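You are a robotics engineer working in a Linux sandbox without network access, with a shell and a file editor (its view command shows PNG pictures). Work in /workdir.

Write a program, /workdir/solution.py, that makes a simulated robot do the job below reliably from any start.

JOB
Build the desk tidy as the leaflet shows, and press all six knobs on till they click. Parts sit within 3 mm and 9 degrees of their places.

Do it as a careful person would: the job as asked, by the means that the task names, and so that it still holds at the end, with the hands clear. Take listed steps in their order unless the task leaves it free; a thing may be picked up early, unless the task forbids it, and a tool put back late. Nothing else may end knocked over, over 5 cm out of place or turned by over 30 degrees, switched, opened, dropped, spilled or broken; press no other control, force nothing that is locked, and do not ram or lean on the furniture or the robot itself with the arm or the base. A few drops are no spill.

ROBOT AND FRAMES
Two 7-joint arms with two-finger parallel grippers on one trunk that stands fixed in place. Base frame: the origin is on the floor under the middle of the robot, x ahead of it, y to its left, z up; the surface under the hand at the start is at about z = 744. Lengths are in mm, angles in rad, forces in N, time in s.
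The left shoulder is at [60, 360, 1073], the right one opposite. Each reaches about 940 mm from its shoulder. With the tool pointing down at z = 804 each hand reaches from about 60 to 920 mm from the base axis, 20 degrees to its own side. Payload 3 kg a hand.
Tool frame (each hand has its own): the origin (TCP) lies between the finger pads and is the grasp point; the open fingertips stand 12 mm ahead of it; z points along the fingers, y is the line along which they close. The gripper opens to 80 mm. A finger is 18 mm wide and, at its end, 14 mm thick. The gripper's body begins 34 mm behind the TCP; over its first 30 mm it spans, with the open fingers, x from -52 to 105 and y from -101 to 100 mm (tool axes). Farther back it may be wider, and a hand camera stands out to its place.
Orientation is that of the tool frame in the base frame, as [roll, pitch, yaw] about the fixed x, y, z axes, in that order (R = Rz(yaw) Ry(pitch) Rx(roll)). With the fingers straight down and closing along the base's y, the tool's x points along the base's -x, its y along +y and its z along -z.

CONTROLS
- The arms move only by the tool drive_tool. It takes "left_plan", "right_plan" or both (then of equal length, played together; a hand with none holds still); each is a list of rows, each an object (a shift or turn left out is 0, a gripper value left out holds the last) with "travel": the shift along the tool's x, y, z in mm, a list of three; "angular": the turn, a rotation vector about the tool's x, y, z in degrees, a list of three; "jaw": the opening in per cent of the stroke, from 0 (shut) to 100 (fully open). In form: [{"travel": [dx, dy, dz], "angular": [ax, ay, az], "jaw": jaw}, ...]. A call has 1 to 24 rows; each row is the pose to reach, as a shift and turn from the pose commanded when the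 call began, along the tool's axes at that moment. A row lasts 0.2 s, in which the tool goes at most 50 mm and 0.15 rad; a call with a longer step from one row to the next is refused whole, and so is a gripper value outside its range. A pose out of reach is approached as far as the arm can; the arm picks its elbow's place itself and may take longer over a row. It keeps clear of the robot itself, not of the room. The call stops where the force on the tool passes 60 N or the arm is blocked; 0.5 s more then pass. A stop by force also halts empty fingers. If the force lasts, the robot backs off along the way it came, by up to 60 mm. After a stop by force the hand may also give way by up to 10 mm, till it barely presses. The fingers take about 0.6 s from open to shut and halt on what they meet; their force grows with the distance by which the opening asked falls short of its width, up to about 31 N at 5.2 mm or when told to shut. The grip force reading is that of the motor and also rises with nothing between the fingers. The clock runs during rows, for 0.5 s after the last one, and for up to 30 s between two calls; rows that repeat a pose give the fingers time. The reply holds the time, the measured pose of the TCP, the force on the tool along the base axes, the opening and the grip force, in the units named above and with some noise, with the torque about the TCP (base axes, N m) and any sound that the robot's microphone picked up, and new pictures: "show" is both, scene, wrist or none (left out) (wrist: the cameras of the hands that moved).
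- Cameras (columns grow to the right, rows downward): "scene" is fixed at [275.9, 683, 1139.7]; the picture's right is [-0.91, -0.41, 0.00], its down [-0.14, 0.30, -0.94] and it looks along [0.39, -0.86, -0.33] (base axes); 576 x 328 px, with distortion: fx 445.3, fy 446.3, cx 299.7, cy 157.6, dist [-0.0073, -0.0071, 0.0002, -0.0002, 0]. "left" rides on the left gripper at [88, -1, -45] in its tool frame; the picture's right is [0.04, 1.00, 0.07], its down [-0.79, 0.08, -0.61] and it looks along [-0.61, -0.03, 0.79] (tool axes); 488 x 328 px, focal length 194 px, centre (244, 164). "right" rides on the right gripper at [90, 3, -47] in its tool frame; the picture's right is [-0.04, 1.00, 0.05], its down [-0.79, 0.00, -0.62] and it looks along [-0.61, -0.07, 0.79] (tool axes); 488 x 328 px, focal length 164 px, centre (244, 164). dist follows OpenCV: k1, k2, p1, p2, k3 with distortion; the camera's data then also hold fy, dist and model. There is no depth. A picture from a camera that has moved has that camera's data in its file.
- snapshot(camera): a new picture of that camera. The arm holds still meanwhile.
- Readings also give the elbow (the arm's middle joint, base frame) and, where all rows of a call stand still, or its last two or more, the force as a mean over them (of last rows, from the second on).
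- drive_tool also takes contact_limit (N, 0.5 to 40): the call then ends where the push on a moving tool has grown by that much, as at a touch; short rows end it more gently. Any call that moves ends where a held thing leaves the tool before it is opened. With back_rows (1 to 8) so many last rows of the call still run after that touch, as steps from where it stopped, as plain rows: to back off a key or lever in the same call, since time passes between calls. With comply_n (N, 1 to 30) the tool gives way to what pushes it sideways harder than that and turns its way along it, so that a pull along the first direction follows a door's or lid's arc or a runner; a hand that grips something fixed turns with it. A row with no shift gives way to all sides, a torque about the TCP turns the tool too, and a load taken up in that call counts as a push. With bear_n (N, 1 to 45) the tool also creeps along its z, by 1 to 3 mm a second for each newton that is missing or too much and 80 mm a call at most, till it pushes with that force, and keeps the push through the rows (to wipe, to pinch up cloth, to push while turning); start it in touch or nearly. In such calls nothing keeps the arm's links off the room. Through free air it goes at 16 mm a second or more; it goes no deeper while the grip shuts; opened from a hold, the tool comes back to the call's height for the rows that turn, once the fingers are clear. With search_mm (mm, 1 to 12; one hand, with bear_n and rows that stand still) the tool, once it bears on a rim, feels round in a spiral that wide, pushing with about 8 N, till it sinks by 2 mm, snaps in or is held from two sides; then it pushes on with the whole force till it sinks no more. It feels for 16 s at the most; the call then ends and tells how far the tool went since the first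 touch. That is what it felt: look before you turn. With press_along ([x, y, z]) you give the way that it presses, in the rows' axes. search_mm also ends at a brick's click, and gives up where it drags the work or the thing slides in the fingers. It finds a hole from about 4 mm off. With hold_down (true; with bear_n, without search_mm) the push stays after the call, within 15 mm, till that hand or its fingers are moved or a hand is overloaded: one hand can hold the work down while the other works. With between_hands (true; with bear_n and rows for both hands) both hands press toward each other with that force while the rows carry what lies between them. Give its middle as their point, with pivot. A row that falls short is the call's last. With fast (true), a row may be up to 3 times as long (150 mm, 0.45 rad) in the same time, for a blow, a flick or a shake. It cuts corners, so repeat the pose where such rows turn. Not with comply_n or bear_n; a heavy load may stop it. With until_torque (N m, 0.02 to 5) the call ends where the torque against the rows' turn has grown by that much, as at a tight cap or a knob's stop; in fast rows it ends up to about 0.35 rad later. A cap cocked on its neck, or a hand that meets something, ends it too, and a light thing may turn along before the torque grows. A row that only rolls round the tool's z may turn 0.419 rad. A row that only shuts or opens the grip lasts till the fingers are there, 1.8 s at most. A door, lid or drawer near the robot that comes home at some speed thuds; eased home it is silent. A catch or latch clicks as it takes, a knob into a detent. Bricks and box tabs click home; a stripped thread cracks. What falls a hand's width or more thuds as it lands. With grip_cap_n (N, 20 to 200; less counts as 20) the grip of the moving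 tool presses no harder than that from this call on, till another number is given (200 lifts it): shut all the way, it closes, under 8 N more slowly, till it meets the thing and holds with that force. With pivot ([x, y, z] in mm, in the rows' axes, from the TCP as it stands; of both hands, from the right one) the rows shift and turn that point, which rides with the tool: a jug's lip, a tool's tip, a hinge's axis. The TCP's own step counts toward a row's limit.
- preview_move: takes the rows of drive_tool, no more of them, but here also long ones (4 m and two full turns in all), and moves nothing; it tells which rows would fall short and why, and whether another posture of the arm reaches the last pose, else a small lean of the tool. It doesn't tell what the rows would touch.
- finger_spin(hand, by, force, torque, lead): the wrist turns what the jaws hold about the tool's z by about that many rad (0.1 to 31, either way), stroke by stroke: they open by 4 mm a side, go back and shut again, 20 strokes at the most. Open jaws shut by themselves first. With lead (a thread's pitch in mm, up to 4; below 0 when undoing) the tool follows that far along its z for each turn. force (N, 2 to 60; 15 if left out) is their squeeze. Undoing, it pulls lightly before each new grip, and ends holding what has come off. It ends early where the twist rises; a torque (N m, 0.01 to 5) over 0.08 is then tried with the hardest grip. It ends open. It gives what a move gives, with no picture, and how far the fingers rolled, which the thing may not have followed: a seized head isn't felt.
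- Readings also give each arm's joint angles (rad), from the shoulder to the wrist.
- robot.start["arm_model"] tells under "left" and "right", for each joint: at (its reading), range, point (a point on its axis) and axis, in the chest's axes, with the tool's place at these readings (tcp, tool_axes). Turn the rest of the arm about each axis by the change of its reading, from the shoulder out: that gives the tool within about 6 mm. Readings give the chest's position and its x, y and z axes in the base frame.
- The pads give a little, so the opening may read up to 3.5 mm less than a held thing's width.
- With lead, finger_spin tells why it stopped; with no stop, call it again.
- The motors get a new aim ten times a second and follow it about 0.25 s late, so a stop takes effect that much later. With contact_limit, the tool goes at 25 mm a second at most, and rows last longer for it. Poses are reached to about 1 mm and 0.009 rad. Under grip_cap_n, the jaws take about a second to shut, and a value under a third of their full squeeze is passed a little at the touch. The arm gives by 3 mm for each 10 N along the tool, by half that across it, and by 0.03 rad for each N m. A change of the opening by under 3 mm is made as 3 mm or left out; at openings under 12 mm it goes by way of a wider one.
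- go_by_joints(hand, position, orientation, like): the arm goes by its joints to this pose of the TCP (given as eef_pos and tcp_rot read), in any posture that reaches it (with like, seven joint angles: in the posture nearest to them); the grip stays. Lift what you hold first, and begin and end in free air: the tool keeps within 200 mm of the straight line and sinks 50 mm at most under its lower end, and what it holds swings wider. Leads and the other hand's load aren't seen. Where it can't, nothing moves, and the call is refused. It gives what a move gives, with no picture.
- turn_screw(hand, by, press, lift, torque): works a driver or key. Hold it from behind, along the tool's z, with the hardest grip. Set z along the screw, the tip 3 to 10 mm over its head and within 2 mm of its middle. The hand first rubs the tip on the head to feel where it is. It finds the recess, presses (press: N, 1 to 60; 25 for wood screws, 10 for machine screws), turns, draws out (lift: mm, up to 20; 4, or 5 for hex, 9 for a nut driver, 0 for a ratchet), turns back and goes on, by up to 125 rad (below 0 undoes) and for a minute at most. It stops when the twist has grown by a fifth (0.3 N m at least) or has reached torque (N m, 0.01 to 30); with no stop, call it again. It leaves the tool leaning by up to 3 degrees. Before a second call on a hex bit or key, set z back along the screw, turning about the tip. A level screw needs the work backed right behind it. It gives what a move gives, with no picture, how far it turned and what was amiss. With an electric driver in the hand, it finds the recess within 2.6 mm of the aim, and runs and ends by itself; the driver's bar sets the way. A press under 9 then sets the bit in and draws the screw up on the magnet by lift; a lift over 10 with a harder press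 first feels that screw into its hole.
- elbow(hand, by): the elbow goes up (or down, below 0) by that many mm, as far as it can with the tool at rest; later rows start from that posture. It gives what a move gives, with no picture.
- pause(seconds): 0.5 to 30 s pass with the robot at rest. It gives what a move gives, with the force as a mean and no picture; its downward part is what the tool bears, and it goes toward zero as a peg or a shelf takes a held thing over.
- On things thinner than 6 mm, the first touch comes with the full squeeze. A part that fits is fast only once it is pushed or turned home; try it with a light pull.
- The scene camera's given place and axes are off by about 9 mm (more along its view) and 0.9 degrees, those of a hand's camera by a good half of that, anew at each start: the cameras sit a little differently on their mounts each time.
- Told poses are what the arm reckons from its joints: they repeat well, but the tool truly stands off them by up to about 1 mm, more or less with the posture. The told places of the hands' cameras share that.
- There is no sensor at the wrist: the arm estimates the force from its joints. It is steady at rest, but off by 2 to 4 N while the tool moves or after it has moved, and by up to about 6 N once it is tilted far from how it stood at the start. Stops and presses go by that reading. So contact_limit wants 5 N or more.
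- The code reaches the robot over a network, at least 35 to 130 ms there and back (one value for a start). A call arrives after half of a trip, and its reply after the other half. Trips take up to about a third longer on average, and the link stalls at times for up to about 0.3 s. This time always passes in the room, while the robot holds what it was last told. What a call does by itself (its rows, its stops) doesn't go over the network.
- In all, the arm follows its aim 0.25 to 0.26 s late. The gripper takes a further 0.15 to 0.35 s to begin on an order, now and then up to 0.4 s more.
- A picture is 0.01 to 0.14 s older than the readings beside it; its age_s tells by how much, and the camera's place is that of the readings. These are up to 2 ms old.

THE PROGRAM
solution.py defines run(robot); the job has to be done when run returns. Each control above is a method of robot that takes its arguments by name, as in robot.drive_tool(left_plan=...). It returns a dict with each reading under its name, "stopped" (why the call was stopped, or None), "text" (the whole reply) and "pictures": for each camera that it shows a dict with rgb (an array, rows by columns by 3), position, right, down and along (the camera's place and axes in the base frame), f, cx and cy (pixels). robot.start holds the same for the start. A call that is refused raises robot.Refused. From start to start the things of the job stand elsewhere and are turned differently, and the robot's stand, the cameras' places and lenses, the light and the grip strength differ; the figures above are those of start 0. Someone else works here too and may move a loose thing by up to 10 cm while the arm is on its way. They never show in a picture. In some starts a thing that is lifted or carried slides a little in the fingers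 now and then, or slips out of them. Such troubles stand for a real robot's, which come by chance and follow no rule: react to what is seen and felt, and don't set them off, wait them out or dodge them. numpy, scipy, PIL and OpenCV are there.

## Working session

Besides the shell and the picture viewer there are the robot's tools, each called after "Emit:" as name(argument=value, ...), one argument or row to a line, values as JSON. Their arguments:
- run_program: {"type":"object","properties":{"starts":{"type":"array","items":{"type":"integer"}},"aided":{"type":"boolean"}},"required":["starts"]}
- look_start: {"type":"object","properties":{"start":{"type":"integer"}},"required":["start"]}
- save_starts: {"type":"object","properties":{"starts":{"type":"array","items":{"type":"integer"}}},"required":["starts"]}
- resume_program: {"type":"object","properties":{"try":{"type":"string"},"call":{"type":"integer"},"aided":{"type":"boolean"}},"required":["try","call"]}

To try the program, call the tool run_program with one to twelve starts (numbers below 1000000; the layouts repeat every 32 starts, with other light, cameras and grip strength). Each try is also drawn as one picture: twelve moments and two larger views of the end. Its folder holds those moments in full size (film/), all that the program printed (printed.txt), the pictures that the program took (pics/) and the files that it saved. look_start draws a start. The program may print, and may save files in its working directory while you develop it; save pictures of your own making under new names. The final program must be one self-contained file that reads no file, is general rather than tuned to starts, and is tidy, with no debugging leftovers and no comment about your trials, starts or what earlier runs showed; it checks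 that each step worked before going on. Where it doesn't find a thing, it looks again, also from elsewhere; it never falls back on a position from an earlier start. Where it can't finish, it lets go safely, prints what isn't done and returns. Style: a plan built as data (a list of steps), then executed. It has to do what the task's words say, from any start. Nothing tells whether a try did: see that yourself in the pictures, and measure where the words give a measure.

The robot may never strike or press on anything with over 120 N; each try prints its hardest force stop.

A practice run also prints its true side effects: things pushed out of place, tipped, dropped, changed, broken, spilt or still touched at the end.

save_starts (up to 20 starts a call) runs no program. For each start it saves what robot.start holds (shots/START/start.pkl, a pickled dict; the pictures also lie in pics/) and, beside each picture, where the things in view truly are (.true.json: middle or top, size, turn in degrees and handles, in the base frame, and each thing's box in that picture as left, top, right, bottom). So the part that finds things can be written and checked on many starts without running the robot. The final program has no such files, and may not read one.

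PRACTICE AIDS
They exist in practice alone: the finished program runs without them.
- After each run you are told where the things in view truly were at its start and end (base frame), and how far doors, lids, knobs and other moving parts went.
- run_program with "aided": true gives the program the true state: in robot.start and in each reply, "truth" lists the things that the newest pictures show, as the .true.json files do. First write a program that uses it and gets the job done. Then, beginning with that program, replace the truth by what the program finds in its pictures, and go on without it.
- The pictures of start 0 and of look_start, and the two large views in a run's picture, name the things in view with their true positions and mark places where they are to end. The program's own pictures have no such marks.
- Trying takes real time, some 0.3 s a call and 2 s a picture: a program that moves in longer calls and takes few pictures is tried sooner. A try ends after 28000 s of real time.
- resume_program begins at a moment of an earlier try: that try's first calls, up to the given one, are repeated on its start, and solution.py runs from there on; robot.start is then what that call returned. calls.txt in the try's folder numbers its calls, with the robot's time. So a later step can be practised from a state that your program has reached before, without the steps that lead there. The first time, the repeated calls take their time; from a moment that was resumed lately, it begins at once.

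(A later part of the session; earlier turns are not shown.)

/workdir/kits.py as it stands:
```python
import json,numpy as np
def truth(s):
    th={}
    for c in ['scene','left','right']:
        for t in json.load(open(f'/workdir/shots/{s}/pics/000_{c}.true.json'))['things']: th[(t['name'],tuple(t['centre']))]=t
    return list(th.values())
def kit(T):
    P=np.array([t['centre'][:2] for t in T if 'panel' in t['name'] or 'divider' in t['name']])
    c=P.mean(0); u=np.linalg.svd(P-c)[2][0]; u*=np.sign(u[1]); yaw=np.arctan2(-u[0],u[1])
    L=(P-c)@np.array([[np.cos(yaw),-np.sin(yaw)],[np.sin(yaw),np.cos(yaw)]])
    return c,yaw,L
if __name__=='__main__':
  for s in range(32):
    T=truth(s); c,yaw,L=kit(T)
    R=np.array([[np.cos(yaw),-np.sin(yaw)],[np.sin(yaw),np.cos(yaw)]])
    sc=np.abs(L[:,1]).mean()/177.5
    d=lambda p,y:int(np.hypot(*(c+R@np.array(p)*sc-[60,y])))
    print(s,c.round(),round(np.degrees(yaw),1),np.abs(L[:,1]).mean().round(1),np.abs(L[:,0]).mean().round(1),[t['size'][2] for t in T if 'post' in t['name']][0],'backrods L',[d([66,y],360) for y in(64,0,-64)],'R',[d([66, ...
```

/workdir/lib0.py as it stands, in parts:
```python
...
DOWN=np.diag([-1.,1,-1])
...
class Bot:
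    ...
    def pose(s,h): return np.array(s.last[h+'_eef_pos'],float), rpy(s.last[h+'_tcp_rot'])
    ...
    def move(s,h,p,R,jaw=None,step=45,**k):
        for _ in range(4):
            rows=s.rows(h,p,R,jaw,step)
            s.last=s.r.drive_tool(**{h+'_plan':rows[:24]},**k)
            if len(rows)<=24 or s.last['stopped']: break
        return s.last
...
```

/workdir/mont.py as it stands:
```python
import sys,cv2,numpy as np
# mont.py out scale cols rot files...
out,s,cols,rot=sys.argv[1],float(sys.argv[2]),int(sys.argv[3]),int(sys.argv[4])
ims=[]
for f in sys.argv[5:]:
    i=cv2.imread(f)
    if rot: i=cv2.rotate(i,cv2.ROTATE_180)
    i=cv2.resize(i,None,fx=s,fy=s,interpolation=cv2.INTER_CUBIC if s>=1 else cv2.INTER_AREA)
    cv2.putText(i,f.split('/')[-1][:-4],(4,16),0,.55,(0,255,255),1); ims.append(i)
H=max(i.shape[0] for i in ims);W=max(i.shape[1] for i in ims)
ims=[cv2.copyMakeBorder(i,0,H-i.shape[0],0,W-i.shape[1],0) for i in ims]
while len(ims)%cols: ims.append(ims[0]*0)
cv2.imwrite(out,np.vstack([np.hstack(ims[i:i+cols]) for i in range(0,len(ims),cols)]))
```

```bash
cd /workdir; head -62 runs/005_start1/printed.txt | cut -c1-200 | awk 'NR<14 || (NR>22 && NR<42) || /short/'; python3 - <<'E'
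import pickle,cv2,numpy as np
S=pickle.load(open('runs/005_start1/shots.pkl','rb'))
import os; os.makedirs('c1',exist_ok=True)
for i,(c,r) in enumerate(S): cv2.imwrite(f'c1/{i:02d}.png',r['pictures'][c]['rgb'][...,::-1])
print(len(S))
E
python3 mont.py v/a.png 1.8 2 1 $(ls c1/*.png | tail -4); python3 mont.py v/b.png 0.7 6 1 $(ls c1/*.png | head -30)
```

```text
left [579.  -2. 926.] [-1.   0.4  0.2] None [0.435, 0.422, 0.188, 1.888, -0.103, 0.84, 0.675] []
left [640.  -2. 897.] [0.5 0.4 0.3] None [0.365, 0.82, 0.211, 1.265, 0.023, 1.372, 0.527] []
left [673.  -2. 899.] [-12.8   0.6  -1. ] None [0.394, 1.227, 0.223, 0.536, 0.056, 1.873, 0.529] []
left [621. -11. 906.] [0.1 0.  0.5] None [0.461, 0.583, 0.099, 1.669, 0.152, 0.939, 1.234] []
left [630. -15. 906.] [-0.4  0.2  0.4] None [0.599, 0.55, -0.045, 1.752, 0.241, 0.761, 1.969] []
left [614.  17. 923.] [-0.1  0.  -0.6] None [0.777, 0.393, -0.173, 2.093, 0.925, 0.234, 2.039] []
left [649.  30. 901.] [-0.2  0.4  0.3] None [0.387, 0.648, -0.017, 1.606, 0.696, 1.11, 1.031] []
left [621.   7. 906.] [ 0.7 -0.7 -0.5] None [0.513, 0.627, 0.072, 1.567, -0.087, 1.122, -0.166] []
left [630.  11. 906.] [-0.2  0.  -0.1] None [0.475, 0.6, 0.129, 1.628, -0.258, 1.03, -0.84] []
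left [614. -21. 923.] [ 0.  -0.  -0.2] None [0.623, 0.564, 0.108, 1.684, -0.689, 1.028, -1.145] []
left [649. -34. 901.] [-7.2  2.9  4.1] None [0.698, 1.285, -0.009, 0.41, -0.319, 1.946, -0.618] []
left [ 619.   -2. 1032.] [  18.5  -25.3 -113.8] None [0.689, 1.237, -0.04, 0.459, -0.241, 1.96, -0.508] []
left [522. 170. 892.] [-1.   0.1 -0. ] None [0.511, 0.154, -0.119, 2.4, 0.035, 0.593, 0.361] []
left [430.  58. 889.] [-0.4 -0.4  0.2] None [0.506, 0.117, 0.119, 2.468, 0.613, 0.611, 1.152] []
left [446.  13. 881.] [ 0.2  0.5 -0.4] None [0.571, 0.569, 0.251, 1.765, -0.265, 1.494, -0.098] []
60.1 77.9
40.0 79.2
20.0 80.4
0.0 81.6
80.0 83.2
right [579.  -2. 926.] [ 0.3 -0.1  0.8] None [0.487, 0.415, 0.126, 1.894, -0.07, 0.838, 0.649] []
right [640.  -2. 897.] [ 0.2 -0.2  0.1] None [0.396, 0.808, 0.159, 1.279, 0.063, 1.368, 0.499] []
right [673.  -2. 899.] [-12.4   0.1  -0.3] None [0.403, 1.23, 0.18, 0.525, 0.096, 1.885, 0.513] []
right [621. -11. 906.] [ 0.5 -0.5 -0.4] None [0.361, 0.634, 0.251, 1.576, -0.202, 1.131, -0.106] []
right [630. -15. 906.] [-0.1  0.1  0.7] None [0.298, 0.614, 0.333, 1.637, -0.394, 1.045, -0.763] []
right [614.  17. 923.] [-0.1  0.2 -0.2] None [0.452, 0.578, 0.309, 1.686, -0.805, 1.077, -1.094] []
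right [649.  30. 901.] [-5.8 -2.7  3.2] None [0.644, 1.239, 0.152, 0.497, -0.454, 1.923, -0.571] []
right [621.   7. 906.] [ 0.  -0.4 -0.4] None [0.862, 0.614, -0.38, 1.66, 0.464, 1.002, 1.058] []
right [630.  11. 906.] [-0.2  0.4  0.7] None [0.979, 0.606, -0.489, 1.744, 0.579, 0.831, 1.763] []
right [614. -21. 923.] [ 0.1 -0.3  0.2] None [0.99, 0.415, -0.405, 2.08, 1.072, 0.307, 1.951] []
right [649. -34. 901.] [-0.5  0.  -0.2] None [0.593, 0.665, -0.281, 1.6, 0.848, 1.183, 0.951] []
right [ 619.   -2. 1032.] [ 0.  -0.1  0.2] None [0.66, 0.705, -0.251, 1.115, 0.346, 1.738, 0.422] []
59
```

View /workdir/v/a.png

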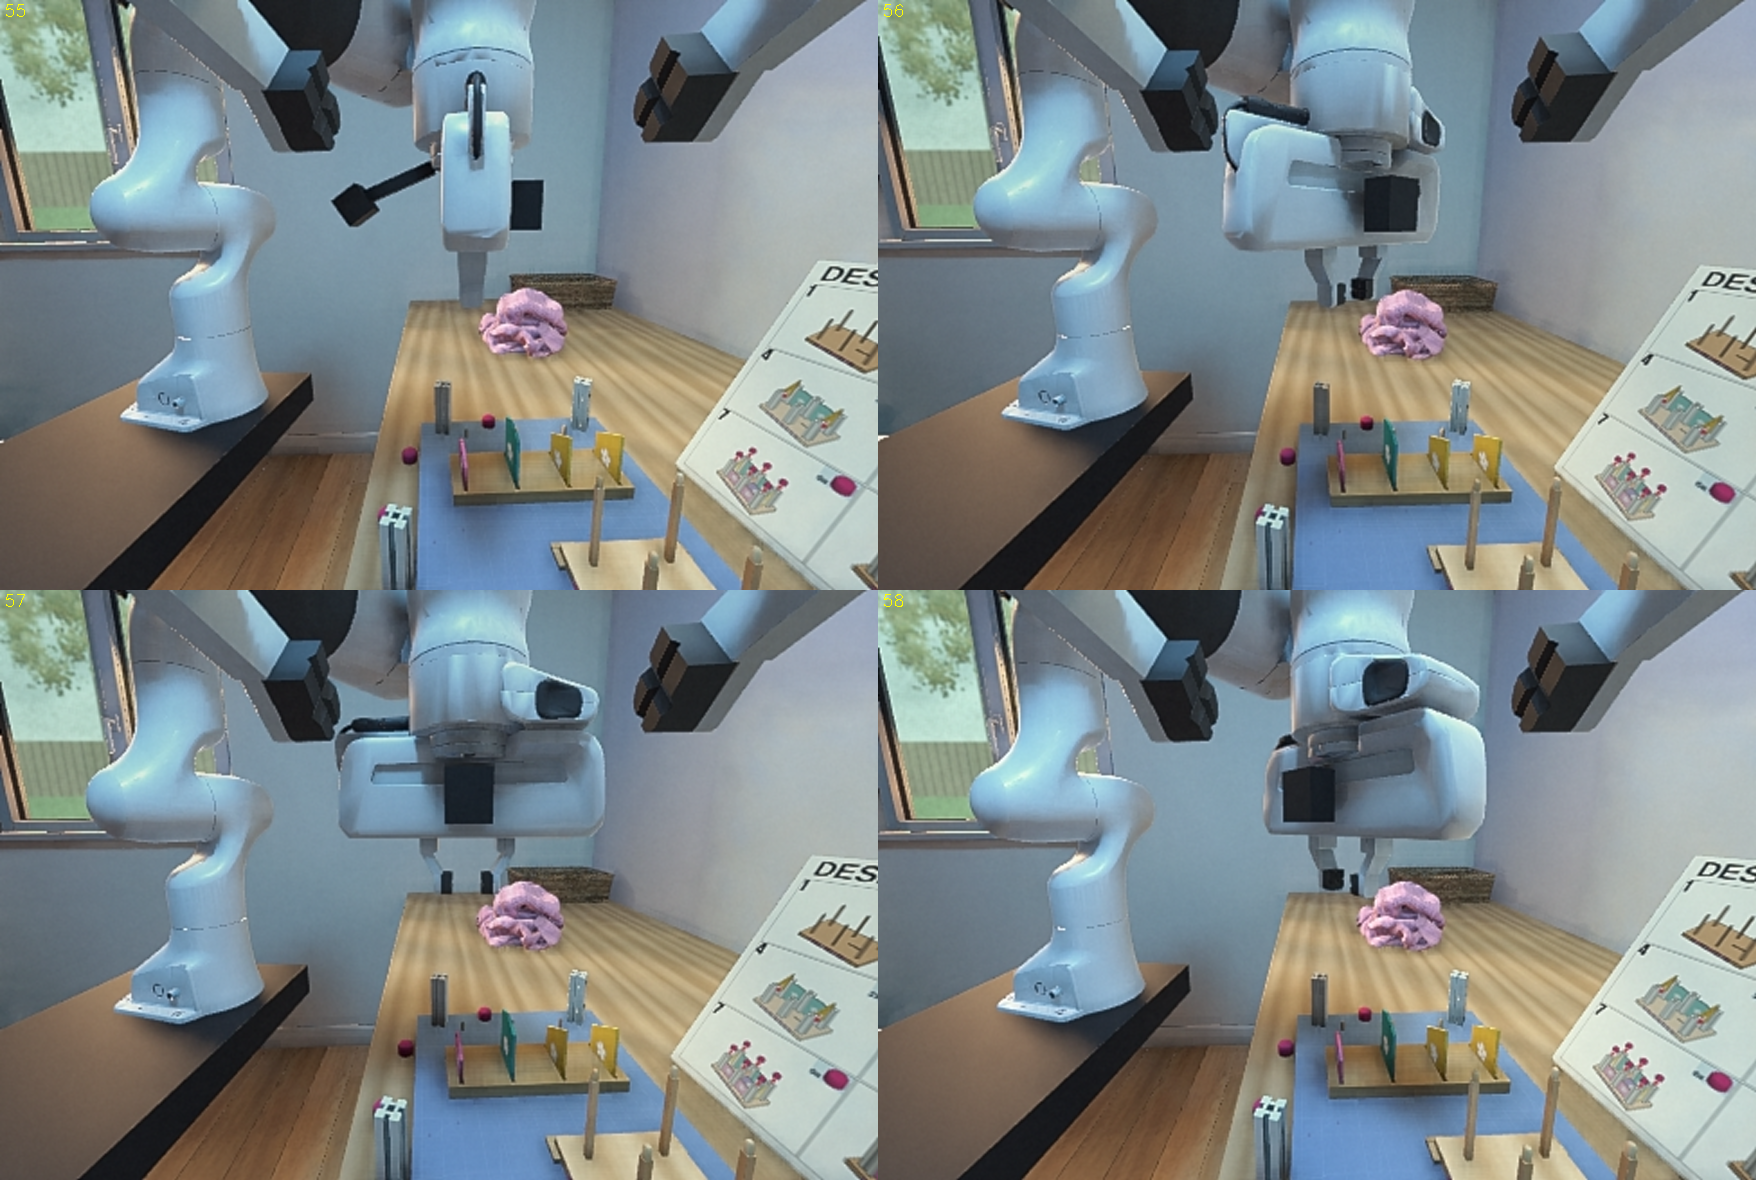

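View /workdir/v/b.png

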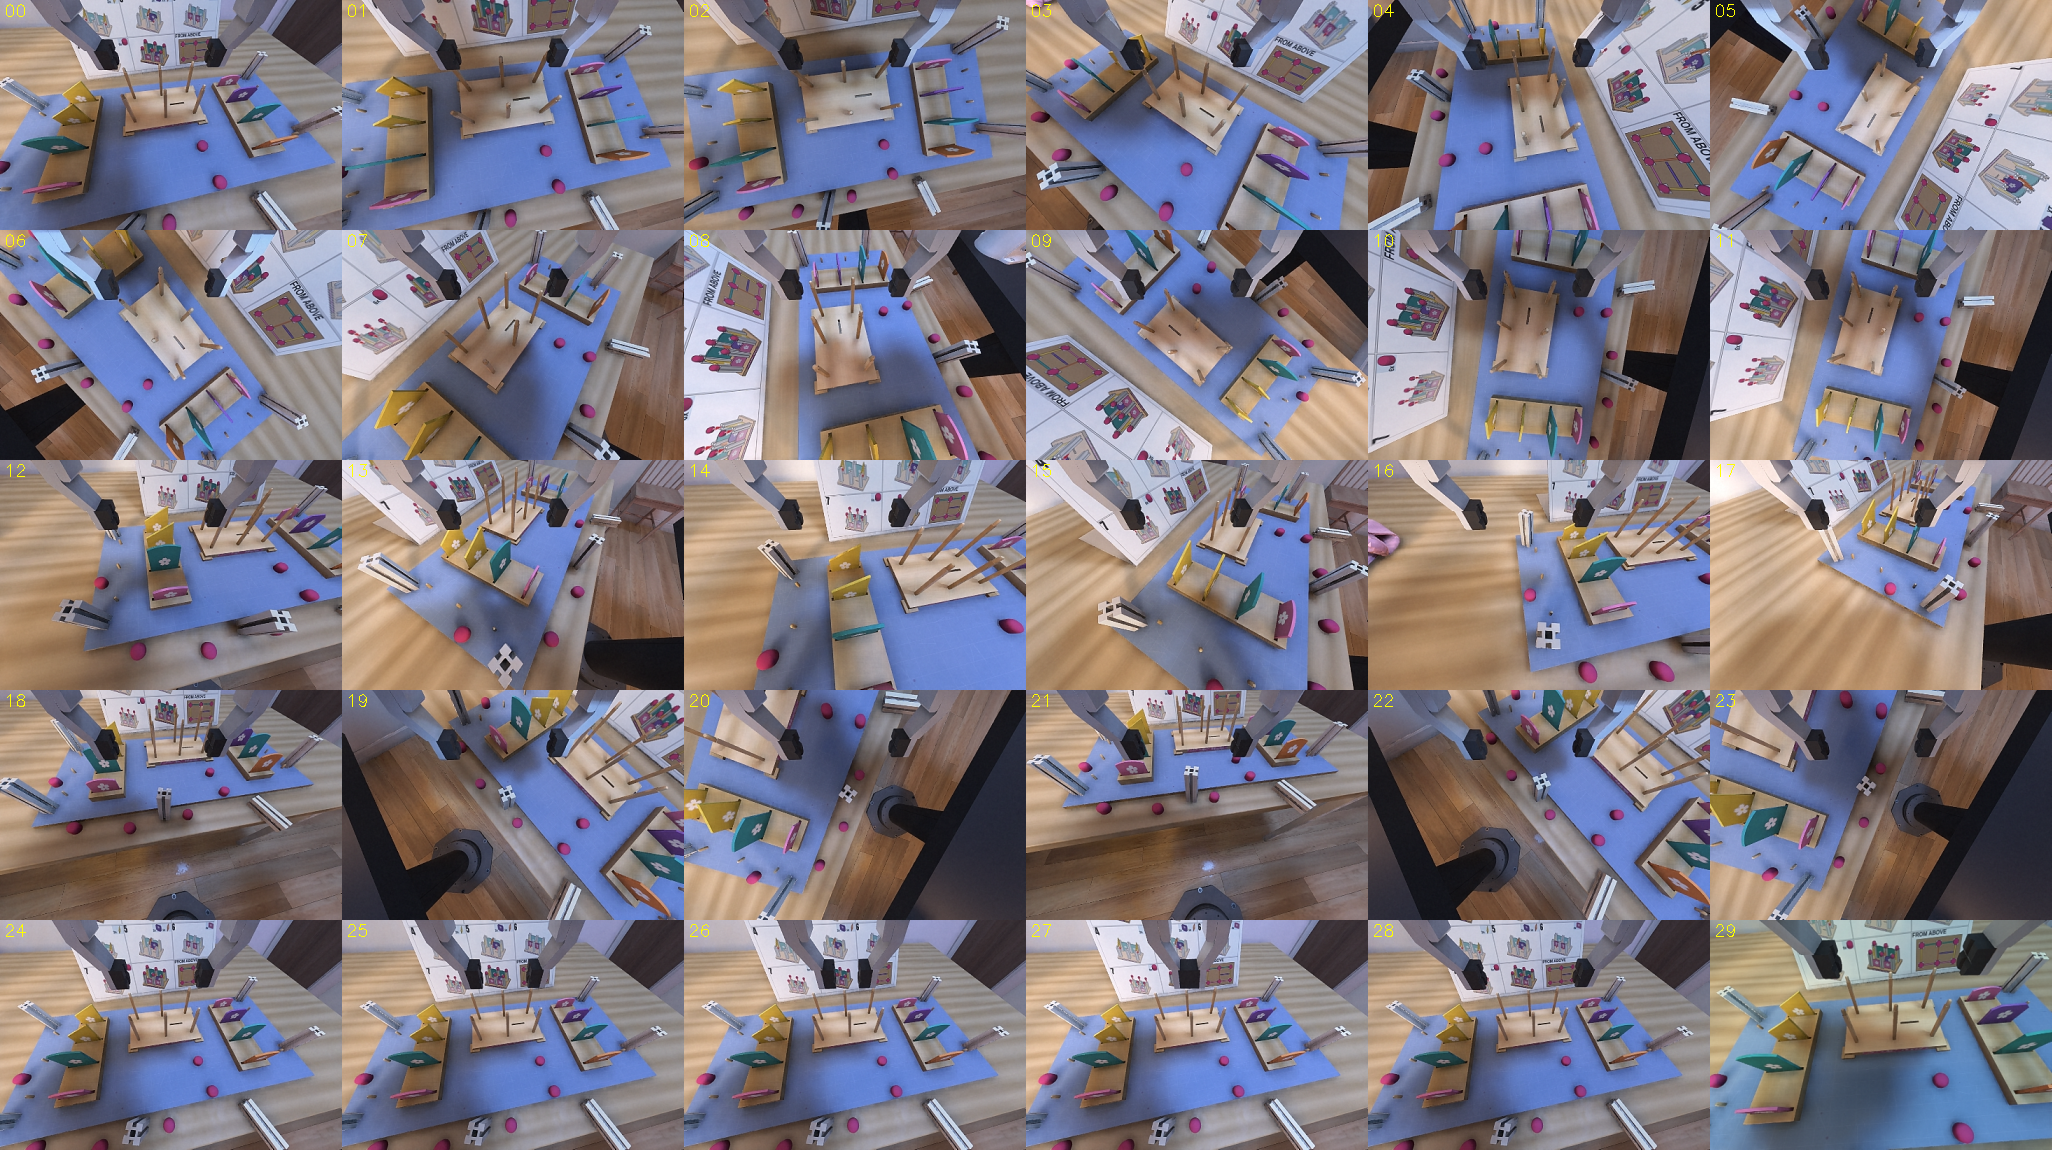

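```bash
cd /workdir; cat > ba.py <<'E'
import pickle,cv2,numpy as np,itertools
from scipy.spatial.transform import Rotation as Ro
from scipy.optimize import least_squares
S=pickle.load(open('runs/005_start1/shots.pkl','rb'))
sift=cv2.SIFT_create(contrastThreshold=0.015,enable_precise_upscale=True)
out={}
for h in ('left','right'):
    P=[r['pictures'][c] for c,r in S if c==h]
    P=[p for i,p in enumerate(P) if i==0 or np.linalg.norm(p['position']-P[i-1]['position'])>5]
    F=[sift.detectAndCompute(cv2.cvtColor(p['rgb'],cv2.COLOR_RGB2GRAY),None) for p in P]
    Rs=np.array([np.c_[p['right'],p['down'],p['along']] for p in P]); Cs=np.array([p['position'] for p in P]); f=P[0]['f']
    M=[]
    for i,j in itertools.combinations(range(len(P)),2):
        for a,b in cv2.BFMatcher().knnMatch(F[i][1],F[j][1],k=2):
            if a.distance<0.65*b.distance and F[i][0][a.queryIdx].size<8: M.append((i,j,*F[i][0][a.queryIdx].pt,*F[j][0][a.trainIdx].pt))
    M=np.array(M); M=M[np.hypot(M[:,2]-M[:,4],M[:,3]-M[:,5])>2]
    def res(x,M):
        x=np.r_[x,np.zeros(10-len(x))]
        R=Rs@Ro.from_rotvec(x[3:6]).as_matrix(); C=Cs+Rs@x[:3]
        I,J=M[:,0].astype(int),M[:,1].astype(int)
        def ray(K,uv):
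            q=(uv-[243.5+x[8],163.5+x[9]])/(f*(1+x[6])); q=q*(1+x[7]*(q**2).sum(1))[:,None]
            return np.einsum('nij,nj->ni',R[K],np.c_[q,np.ones(len(q))])
        a,b=ray(I,M[:,2:4]),ray(J,M[:,4:6]); t=C[J]-C[I]
        la=np.einsum('nji,nj->ni',R[I],np.cross(t,b)); lb=np.einsum('nji,nj->ni',R[J],np.cross(t,a))
        return f*(np.cross(t,b)*a).sum(1)/np.sqrt((la[:,:2]**2).sum(1)+(lb[:,:2]**2).sum(1))
    M=M[abs(res(np.zeros(6),M))<12]
    x=np.zeros(6)
    for fs in (2,.7,.25): x=least_squares(res,x,args=(M,),loss='cauchy',f_scale=fs).x
    M=M[abs(res(x,M))<1.2]
    for n in (6,7,8,10):
        o=least_squares(res,np.r_[x,np.zeros(n-6)],args=(M,),loss='cauchy',f_scale=.25,x_scale='jac')
        print(h,len(M),o.x[:3].round(2),np.degrees(o.x[3:6]).round(2),o.x[6:].round(4),np.median(abs(o.fun)).round(3),round(o.cost,1))
    out[h]=x
pickle.dump(out,open('c1/mount.pkl','wb'))
E
python3 ba.py
```

```text
left 2343 [-0.24 -1.77 -6.43] [-0.37  0.05 -0.47] [] 0.177 53.9
left 2343 [-0.24 -1.78 -6.45] [-0.37  0.05 -0.47] [0.0002] 0.178 53.9
left 2343 [-0.22 -1.73 -6.19] [-0.36  0.05 -0.46] [-0.0001  0.0005] 0.179 53.8
left 2343 [-0.31 -1.72 -6.22] [-0.36  0.04 -0.46] [ 0.0003  0.0006 -0.0905  0.0168] 0.179 53.8
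right 1635 [3.65 6.4  4.08] [0.2  0.27 0.17] [] 0.226 42.6
right 1635 [3.64 6.54 4.71] [0.24 0.27 0.18] [-0.0039] 0.216 42.1
right 1635 [3.69 6.56 4.2 ] [0.24 0.26 0.2 ] [-0.0036 -0.0019] 0.215 41.7
right 1635 [3.94 6.28 4.2 ] [0.28 0.29 0.16] [-0.0025 -0.0004  0.3732 -0.3904] 0.209 41.0
```

```bash
cd /workdir; cat > meas.py <<'E'
import pickle,cv2,numpy as np
from scipy.spatial.transform import Rotation as Ro
S=pickle.load(open('runs/005_start1/shots.pkl','rb')); MT=pickle.load(open('c1/mount.pkl','rb'))
V=[]
for c,r in S:
    p=r['pictures'][c]; R=np.c_[p['right'],p['down'],p['along']]; x=MT[c]
    V.append(dict(h=c,R=R@Ro.from_rotvec(x[3:6]).as_matrix(),C=p['position']+R@x[:3],f=p['f'],im=p['rgb']))
def proj(v,P):
    q=(P-v['C'])@v['R']; return q[...,:2]/np.maximum(q[...,2:],1e-3)*v['f']+[243.5,163.5]
s=0.9395; KR=Ro.from_rotvec([0,0,np.radians(6.0)]).as_matrix(); KO=np.array([596.5,-5.5,754.0])
W=lambda p:KO+s*np.asarray(p,float)@KR.T
def mosaic(idx,o,a,b,ar,br,k,tick=10,W=W):
    A=np.arange(ar[0],ar[1],np.sign(ar[1]-ar[0])/k);B=np.arange(br[0],br[1],np.sign(br[1]-br[0])/k)
    P=W(np.array(o)+A[None,:,None]*np.array(a)+B[:,None,None]*np.array(b))
    L=[]
    for i in idx:
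        uv=proj(V[i],P).astype('f4'); L.append(cv2.remap(V[i]['im'].astype('f4'),uv,None,cv2.INTER_CUBIC,borderValue=(np.nan,)*3))
    import warnings; warnings.simplefilter('ignore')
    im=np.nan_to_num(np.nanmedian(L,0)).clip(0,255).astype('u1')[...,::-1].copy()
    for t in range(-1000,1500,tick):
        if min(ar)<t<max(ar): u=int(abs(t-ar[0])*k); cv2.putText(im,str(t),(u-8,22),0,.35,(0,0,255)); im[:10,u]=(0,0,255); im[::6,u]=(0,0,255)
        if min(br)<t<max(br): u=int(abs(t-br[0])*k); cv2.putText(im,str(t),(12,u+4),0,.35,(0,0,255)); im[u,:10]=(0,0,255); im[u,::6]=(0,0,255)
    return im
def tri(obs):
    A=np.zeros((3,3));b=np.zeros(3)
    for i,u,v in obs:
        d=V[i]['R']@[(u-243.5)/V[i]['f'],(v-163.5)/V[i]['f'],1]; d/=np.linalg.norm(d); M=np.eye(3)-np.outer(d,d); A+=M; b+=M@V[i]['C']
    return (np.linalg.solve(A,b)-KO)@KR/s
def hs(L):
    H=max(i.shape[0] for i in L); return np.hstack([cv2.copyMakeBorder(i,0,H-i.shape[0],0,3,0) for i in L])
def vs(L):
    H=max(i.shape[1] for i in L); return np.vstack([cv2.copyMakeBorder(i,0,3,0,H-i.shape[1],0) for i in L])
X,Y,Z=np.eye(3)
if __name__=='__main__':
    al=list(range(0,24))+list(range(29,50))
    a=mosaic(al[::2],[0,0,0],Y,X,(360,-360),(200,-200),2.2,20)
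    b=mosaic(list(range(12))+list(range(29,41)),[0,0,10],Y,X,(115,-115),(125,-35),4,10)
    c=mosaic([0,1,2,3,4,12,13,14,15,16,17],[0,0,15],X,Y,(-120,120),(240,140),3,10)
    cv2.imwrite('v/a.png',vs([a,hs([b,c])]))
E
python3 meas.py
```

```text
(no output)
```

View /workdir/v/a.png

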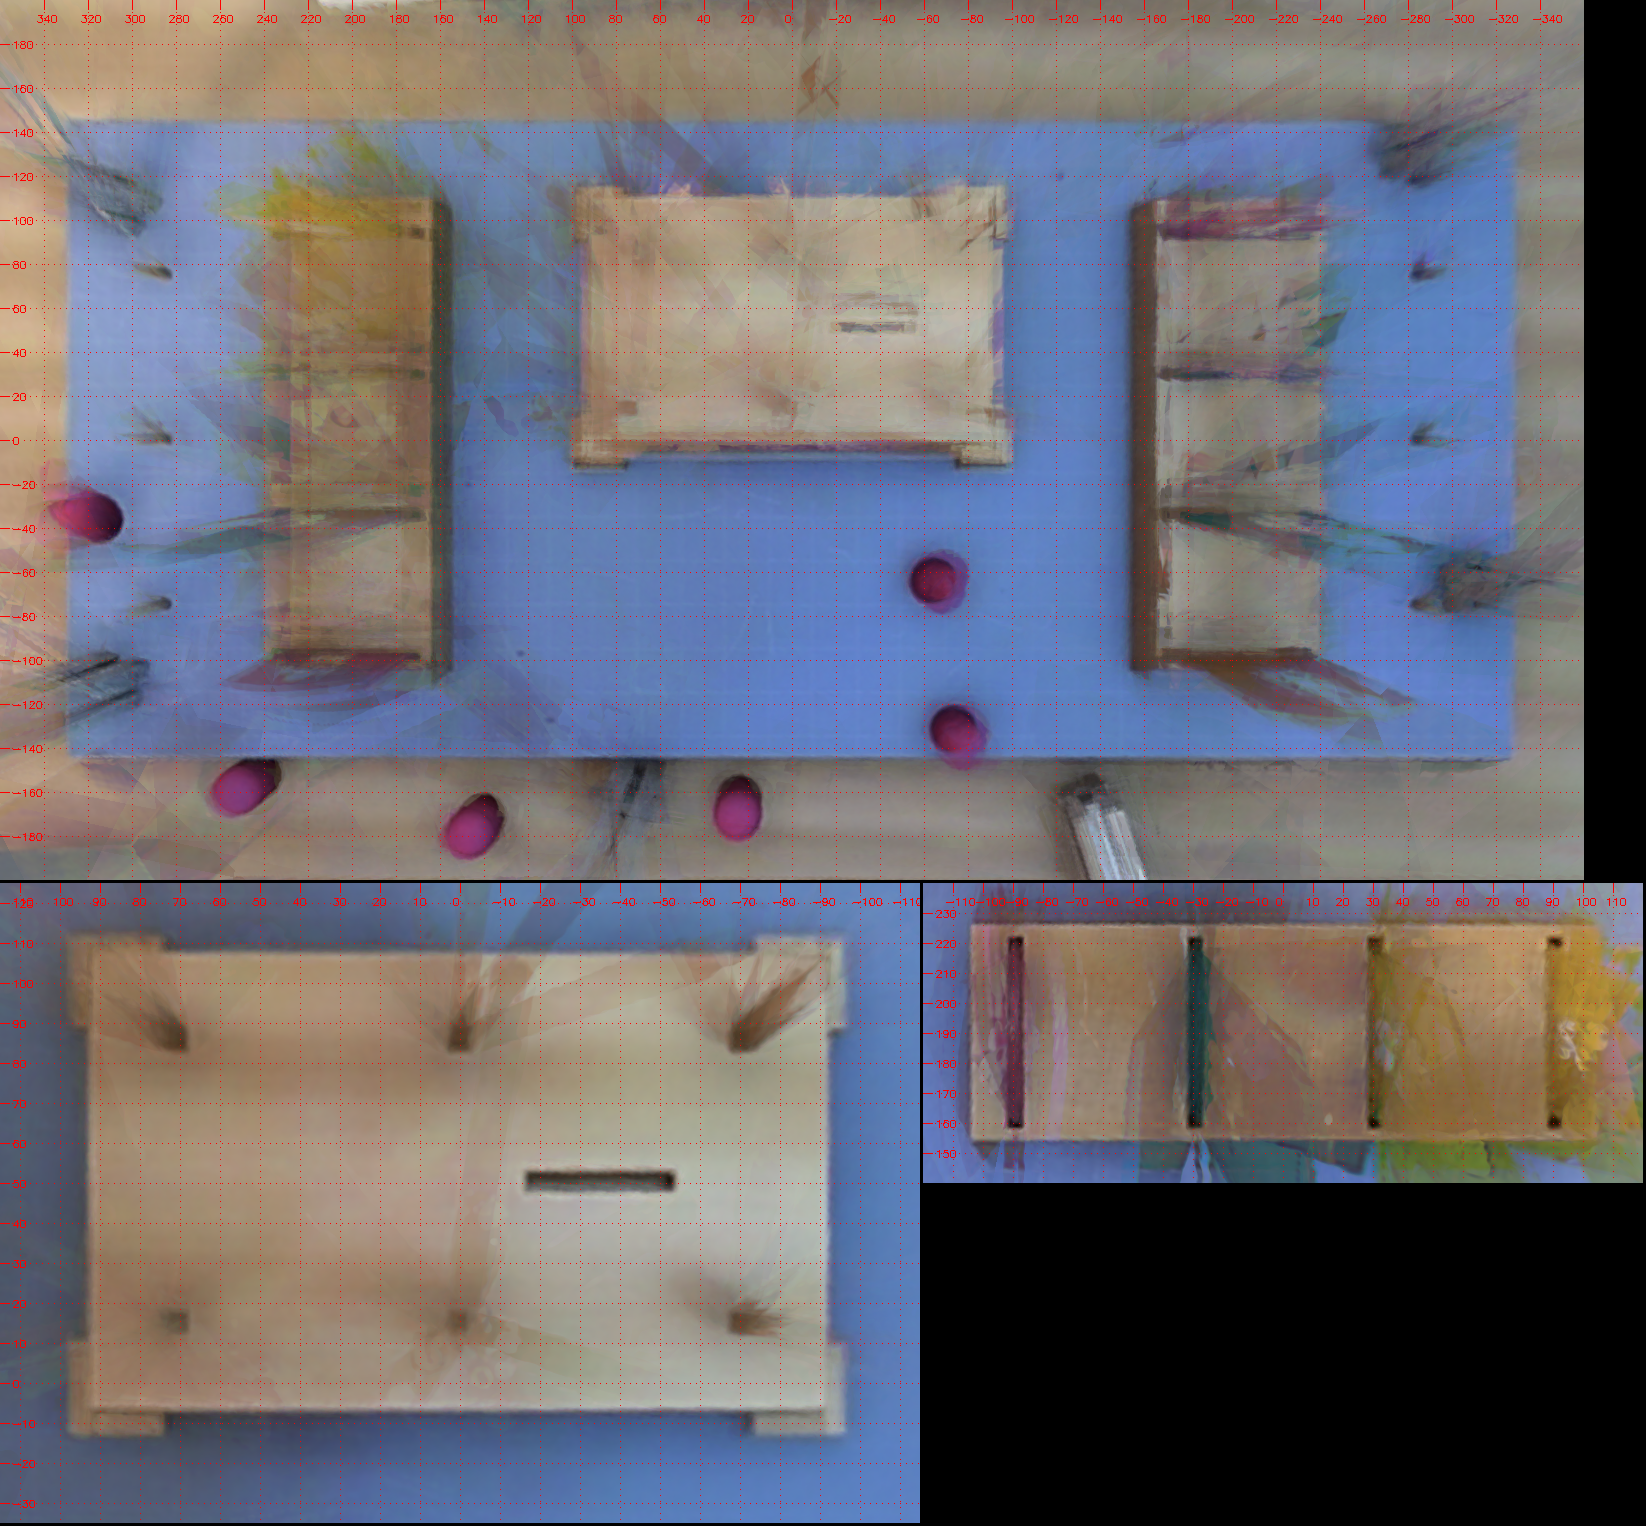

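```bash
cd /workdir; cat > m2.py <<'E'
from meas import *
L=[]
L.append(mosaic([12,21],[-90,190,0],Y,Z,(35,-35),(85,-5),5.5,10))
L.append(mosaic([12,13],[-30,190,0],Y,Z,(35,-35),(85,-5),5.5,10))
L.append(mosaic([14,0],[28,190,0],Y,Z,(35,-35),(85,-5),5.5,10))
L.append(mosaic([41],[-92,-190,0],Y,Z,(35,-35),(85,-5),5.5,10))
L.append(mosaic([43,0],[28,-190,0],Y,Z,(35,-35),(85,-5),5.5,10))
M=[]
M.append(mosaic([29,32,36,0],[85,0,0],Y,Z,(12,-12),(112,72),12,5))
M.append(mosaic([55],[85,0,0],X,Z,(-12,12),(112,72),12,5))
def WP(c,yaw): 
    R=Ro.from_rotvec([0,0,np.radians(yaw)]).as_matrix(); return lambda p:np.array(c)+s*np.asarray(p,float)@R.T
M.append(mosaic([13,16],[0,0,80],Y,X,(18,-18),(18,-18),12,5,WP([465,269,754],-8)))
M.append(mosaic([55],[0,0,0],X,Z,(-18,18),(26,-6),12,5,WP(W([-160,250,-10])+[0,8,0],0)))
M.append(mosaic([19,22,20,23,2,31],[0,0,8],Y,X,(18,-18),(18,-18),12,5,WP([435,1,744.5],0)))
# hand
st=S[55][1]['state']; WT=lambda st:(lambda p:np.array(st['left_eef_pos'])+np.asarray(p,float)@Ro.from_euler('xyz',st['left_tcp_rot']).as_matrix().T)
N=[mosaic([55],[0,0,0],X,Z,(120,-80),(-170,30),3.2,20,WT(st)),mosaic([57],[0,0,0],Y,Z,(120,-120),(-170,30),3.2,20,WT(S[57][1]['state']))]
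N.append(mosaic([55],[0,-95,0],X,Z,(50,-50),(-170,30),3.2,20,WT(st)))
cv2.imwrite('v/a.png',vs([hs(L),hs(M),hs(N)]))
E
python3 m2.py; python3 - <<'E'
import cv2,numpy as np
L=[cv2.resize(cv2.rotate(cv2.imread(f'/workdir/c1/{i}.png')[215:328,90:400],1),None,fx=3,fy=3,interpolation=cv2.INTER_CUBIC) for i in (25,27,51,53)]
L=[(255*(i/255.)**.6).astype('u1') for i in L]
cv2.imwrite('/workdir/v/b.png',np.vstack([np.hstack(L[:2]),np.hstack(L[2:])]))
E
```

```text
(no output)
```

View /workdir/v/a.png

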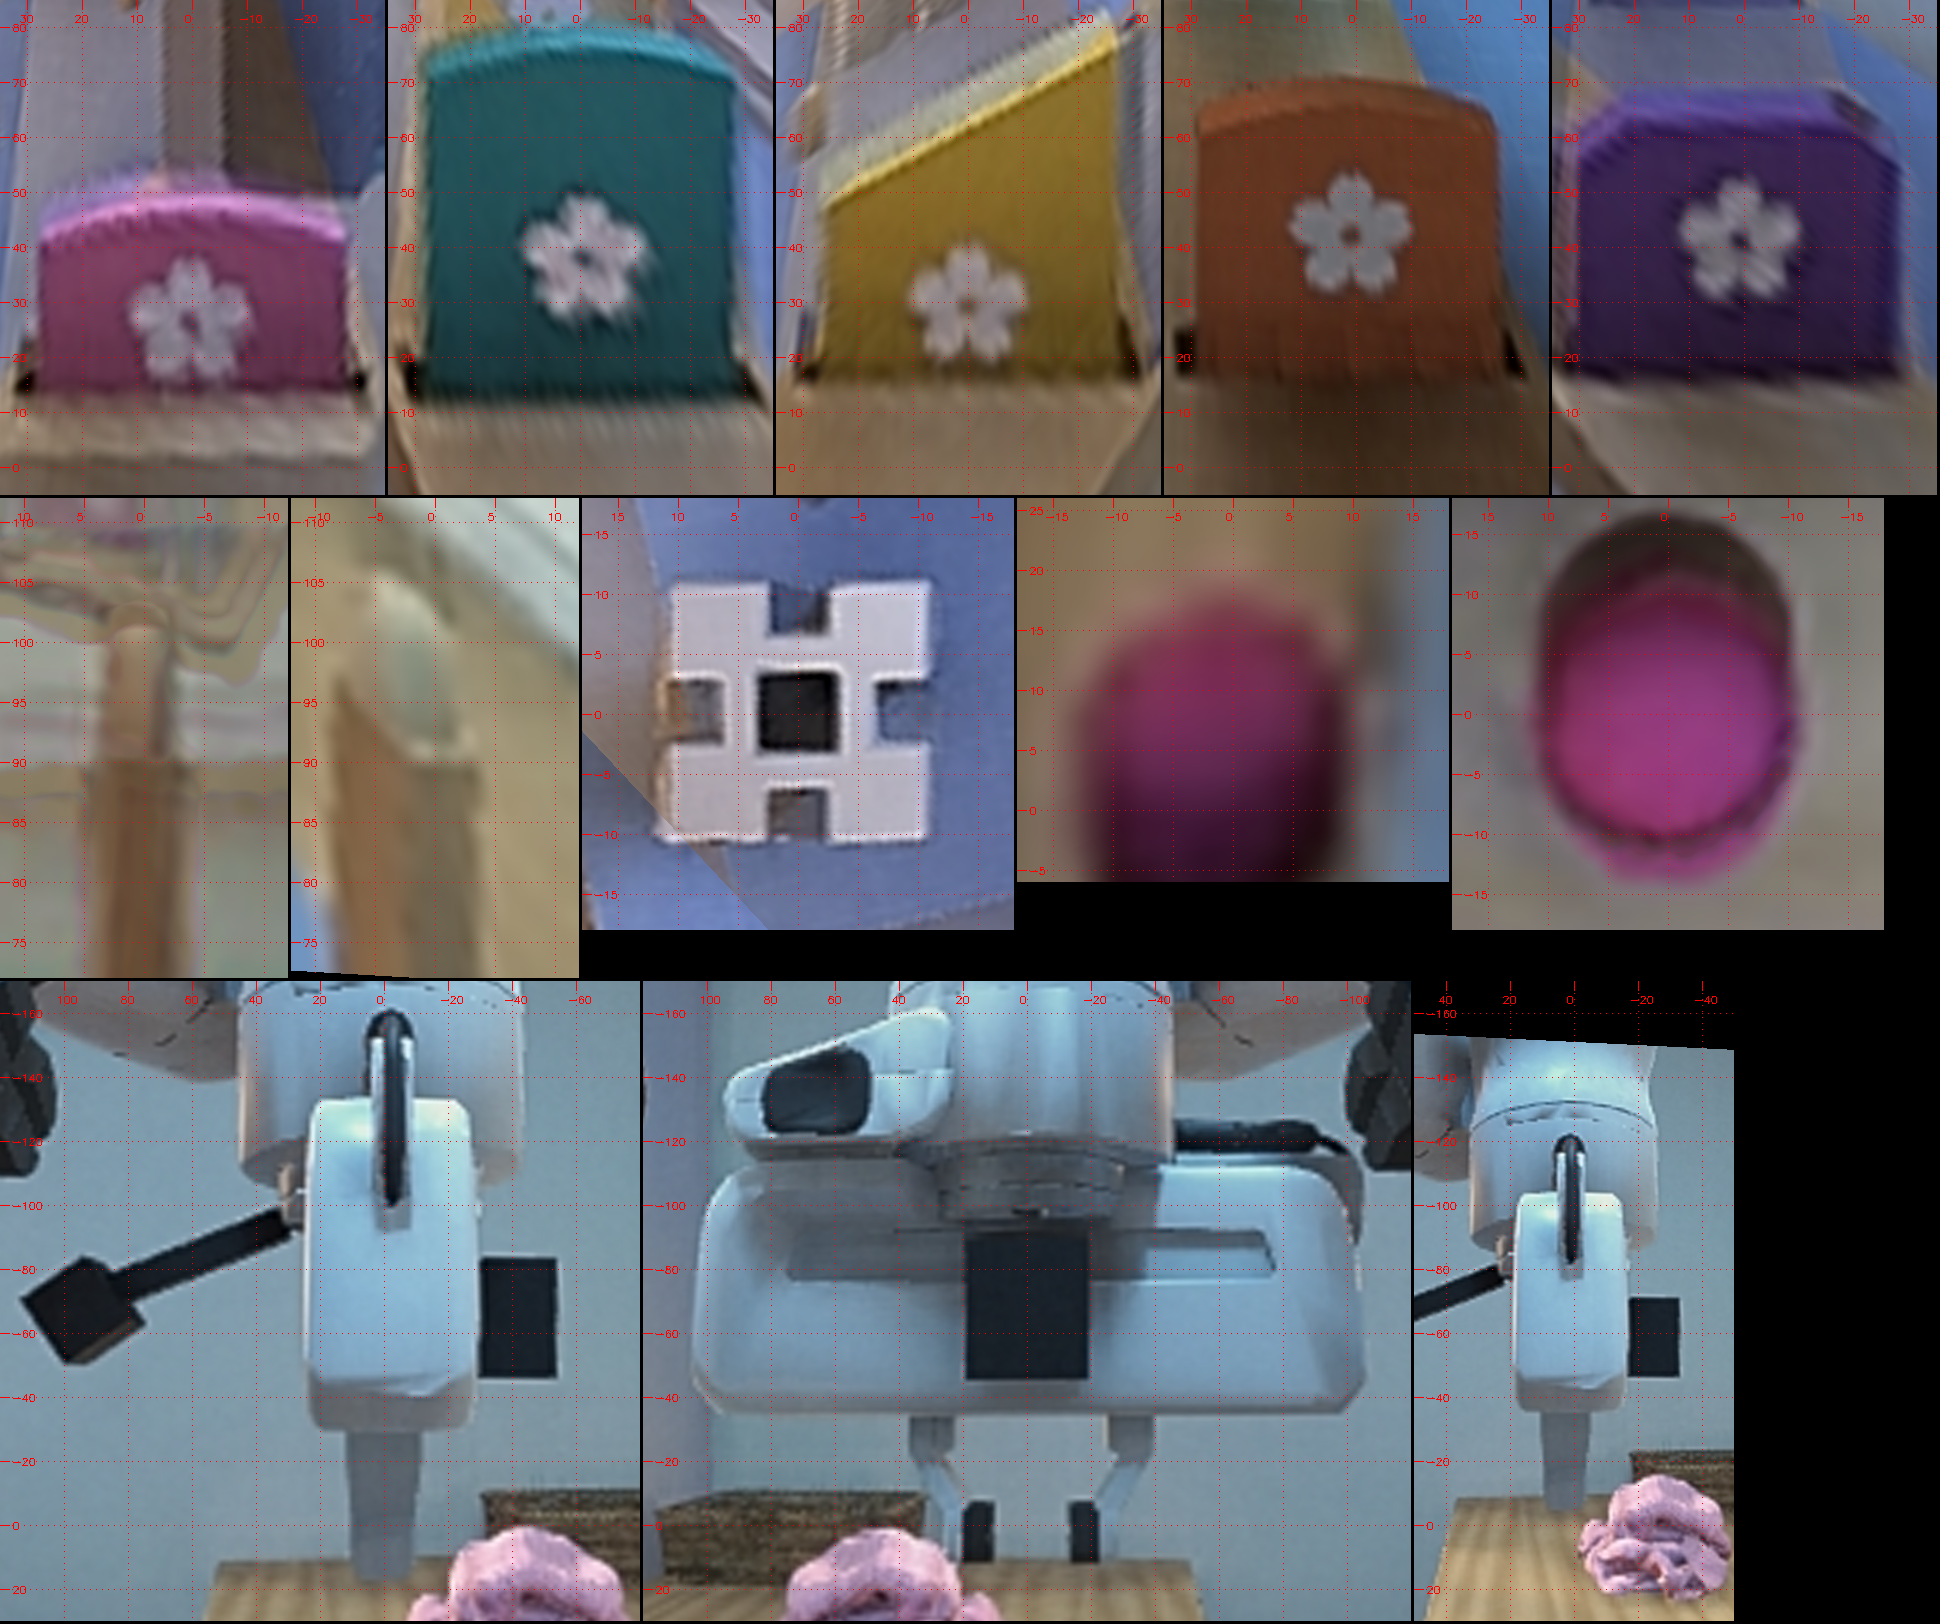

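View /workdir/v/b.png

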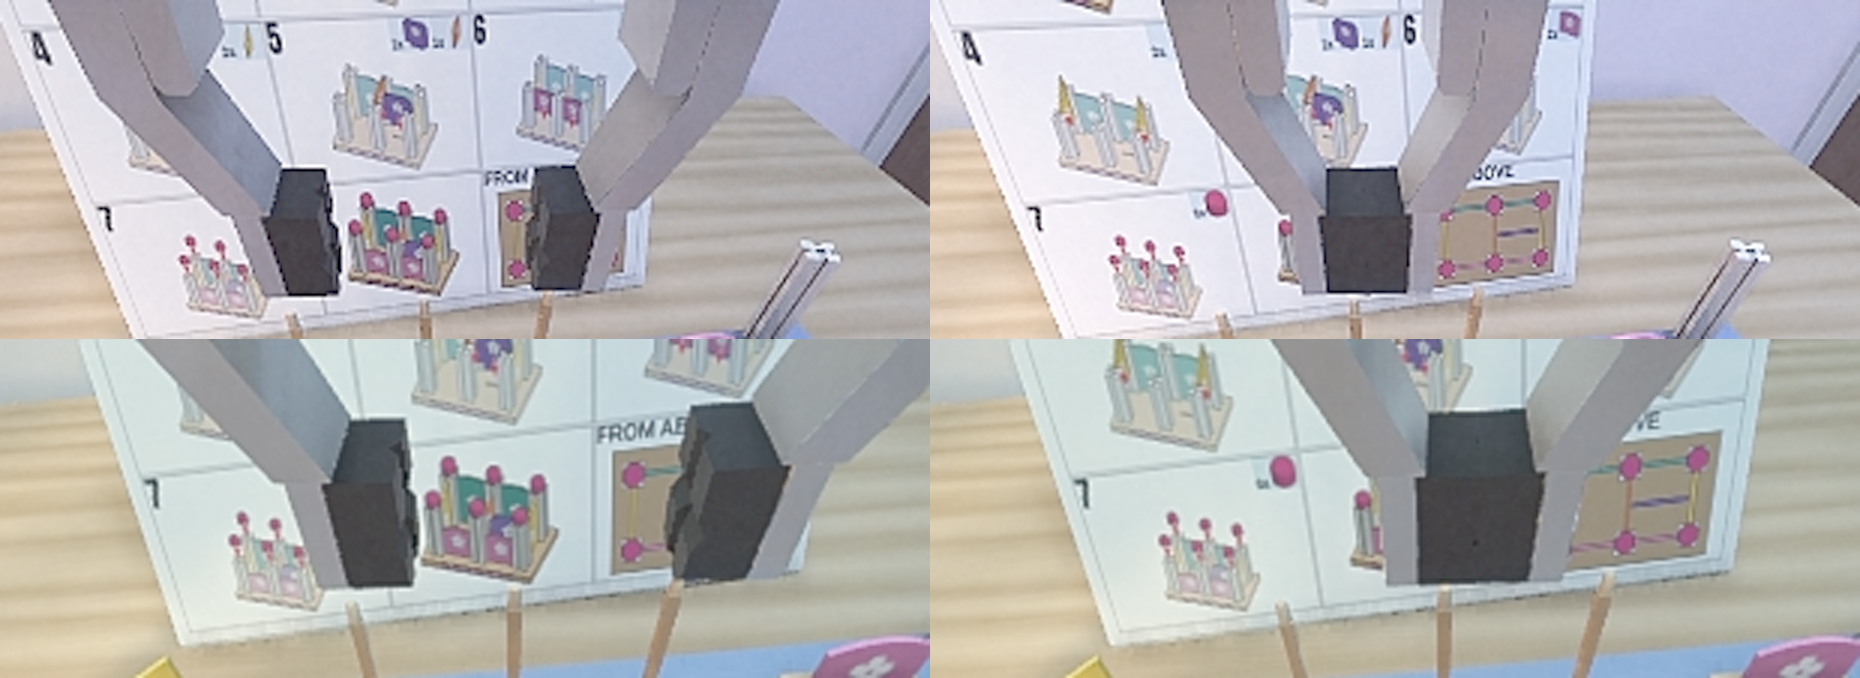

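```bash
cd /workdir
cat lib0.py > solution.py; cat >> solution.py <<'E'
def run(robot):
    b=Bot(robot); h='left'
    b.move('right',[350,-480,1050],DOWN)
    tg=np.array([640,30,950.])
    def err(tag,tg):
        p,R=b.pose(h); print(tag,(p-tg).round(1),(1000*Ro.from_matrix(R@DOWN.T).as_rotvec()).round(),b.last[h+'_ft_force'],b.last['t'],b.last['stopped'])
    for k in range(2):
        b.move(h,tg,DOWN); err('arrive',tg)
        for i in range(2): b.last=robot.drive_tool(left_plan=[{}]); err('still',tg)
        b.last=robot.pause(seconds=1); err('pause',tg)
        for i in range(5): b.move(h,tg,DOWN); err('fix',tg)
        for i in range(6): b.last=robot.drive_tool(left_plan=[dict(travel=[0,.2,0])]); tg=tg+[0,.2,0]; err('y+.2',tg)
        for i in range(5): b.last=robot.drive_tool(left_plan=[dict(travel=[0,0,1*j]) for j in (1,2,3)],**({'contact_limit':5} if k else {})); tg=tg+[0,0,-3]; err('z-3',tg)
        for i in range(2): b.last=robot.drive_tool(left_plan=[dict(travel=[0,0,4*j]) for j in range(1,8)],**({'contact_limit':5} if k else {})); tg=tg+[0,0,-28]; err('z-28',tg)
        tg=np.array([740,-30,950.])
    print(b.last['text'][-700:])
    print(' '*1500)
E
```

```text
(no output)
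```

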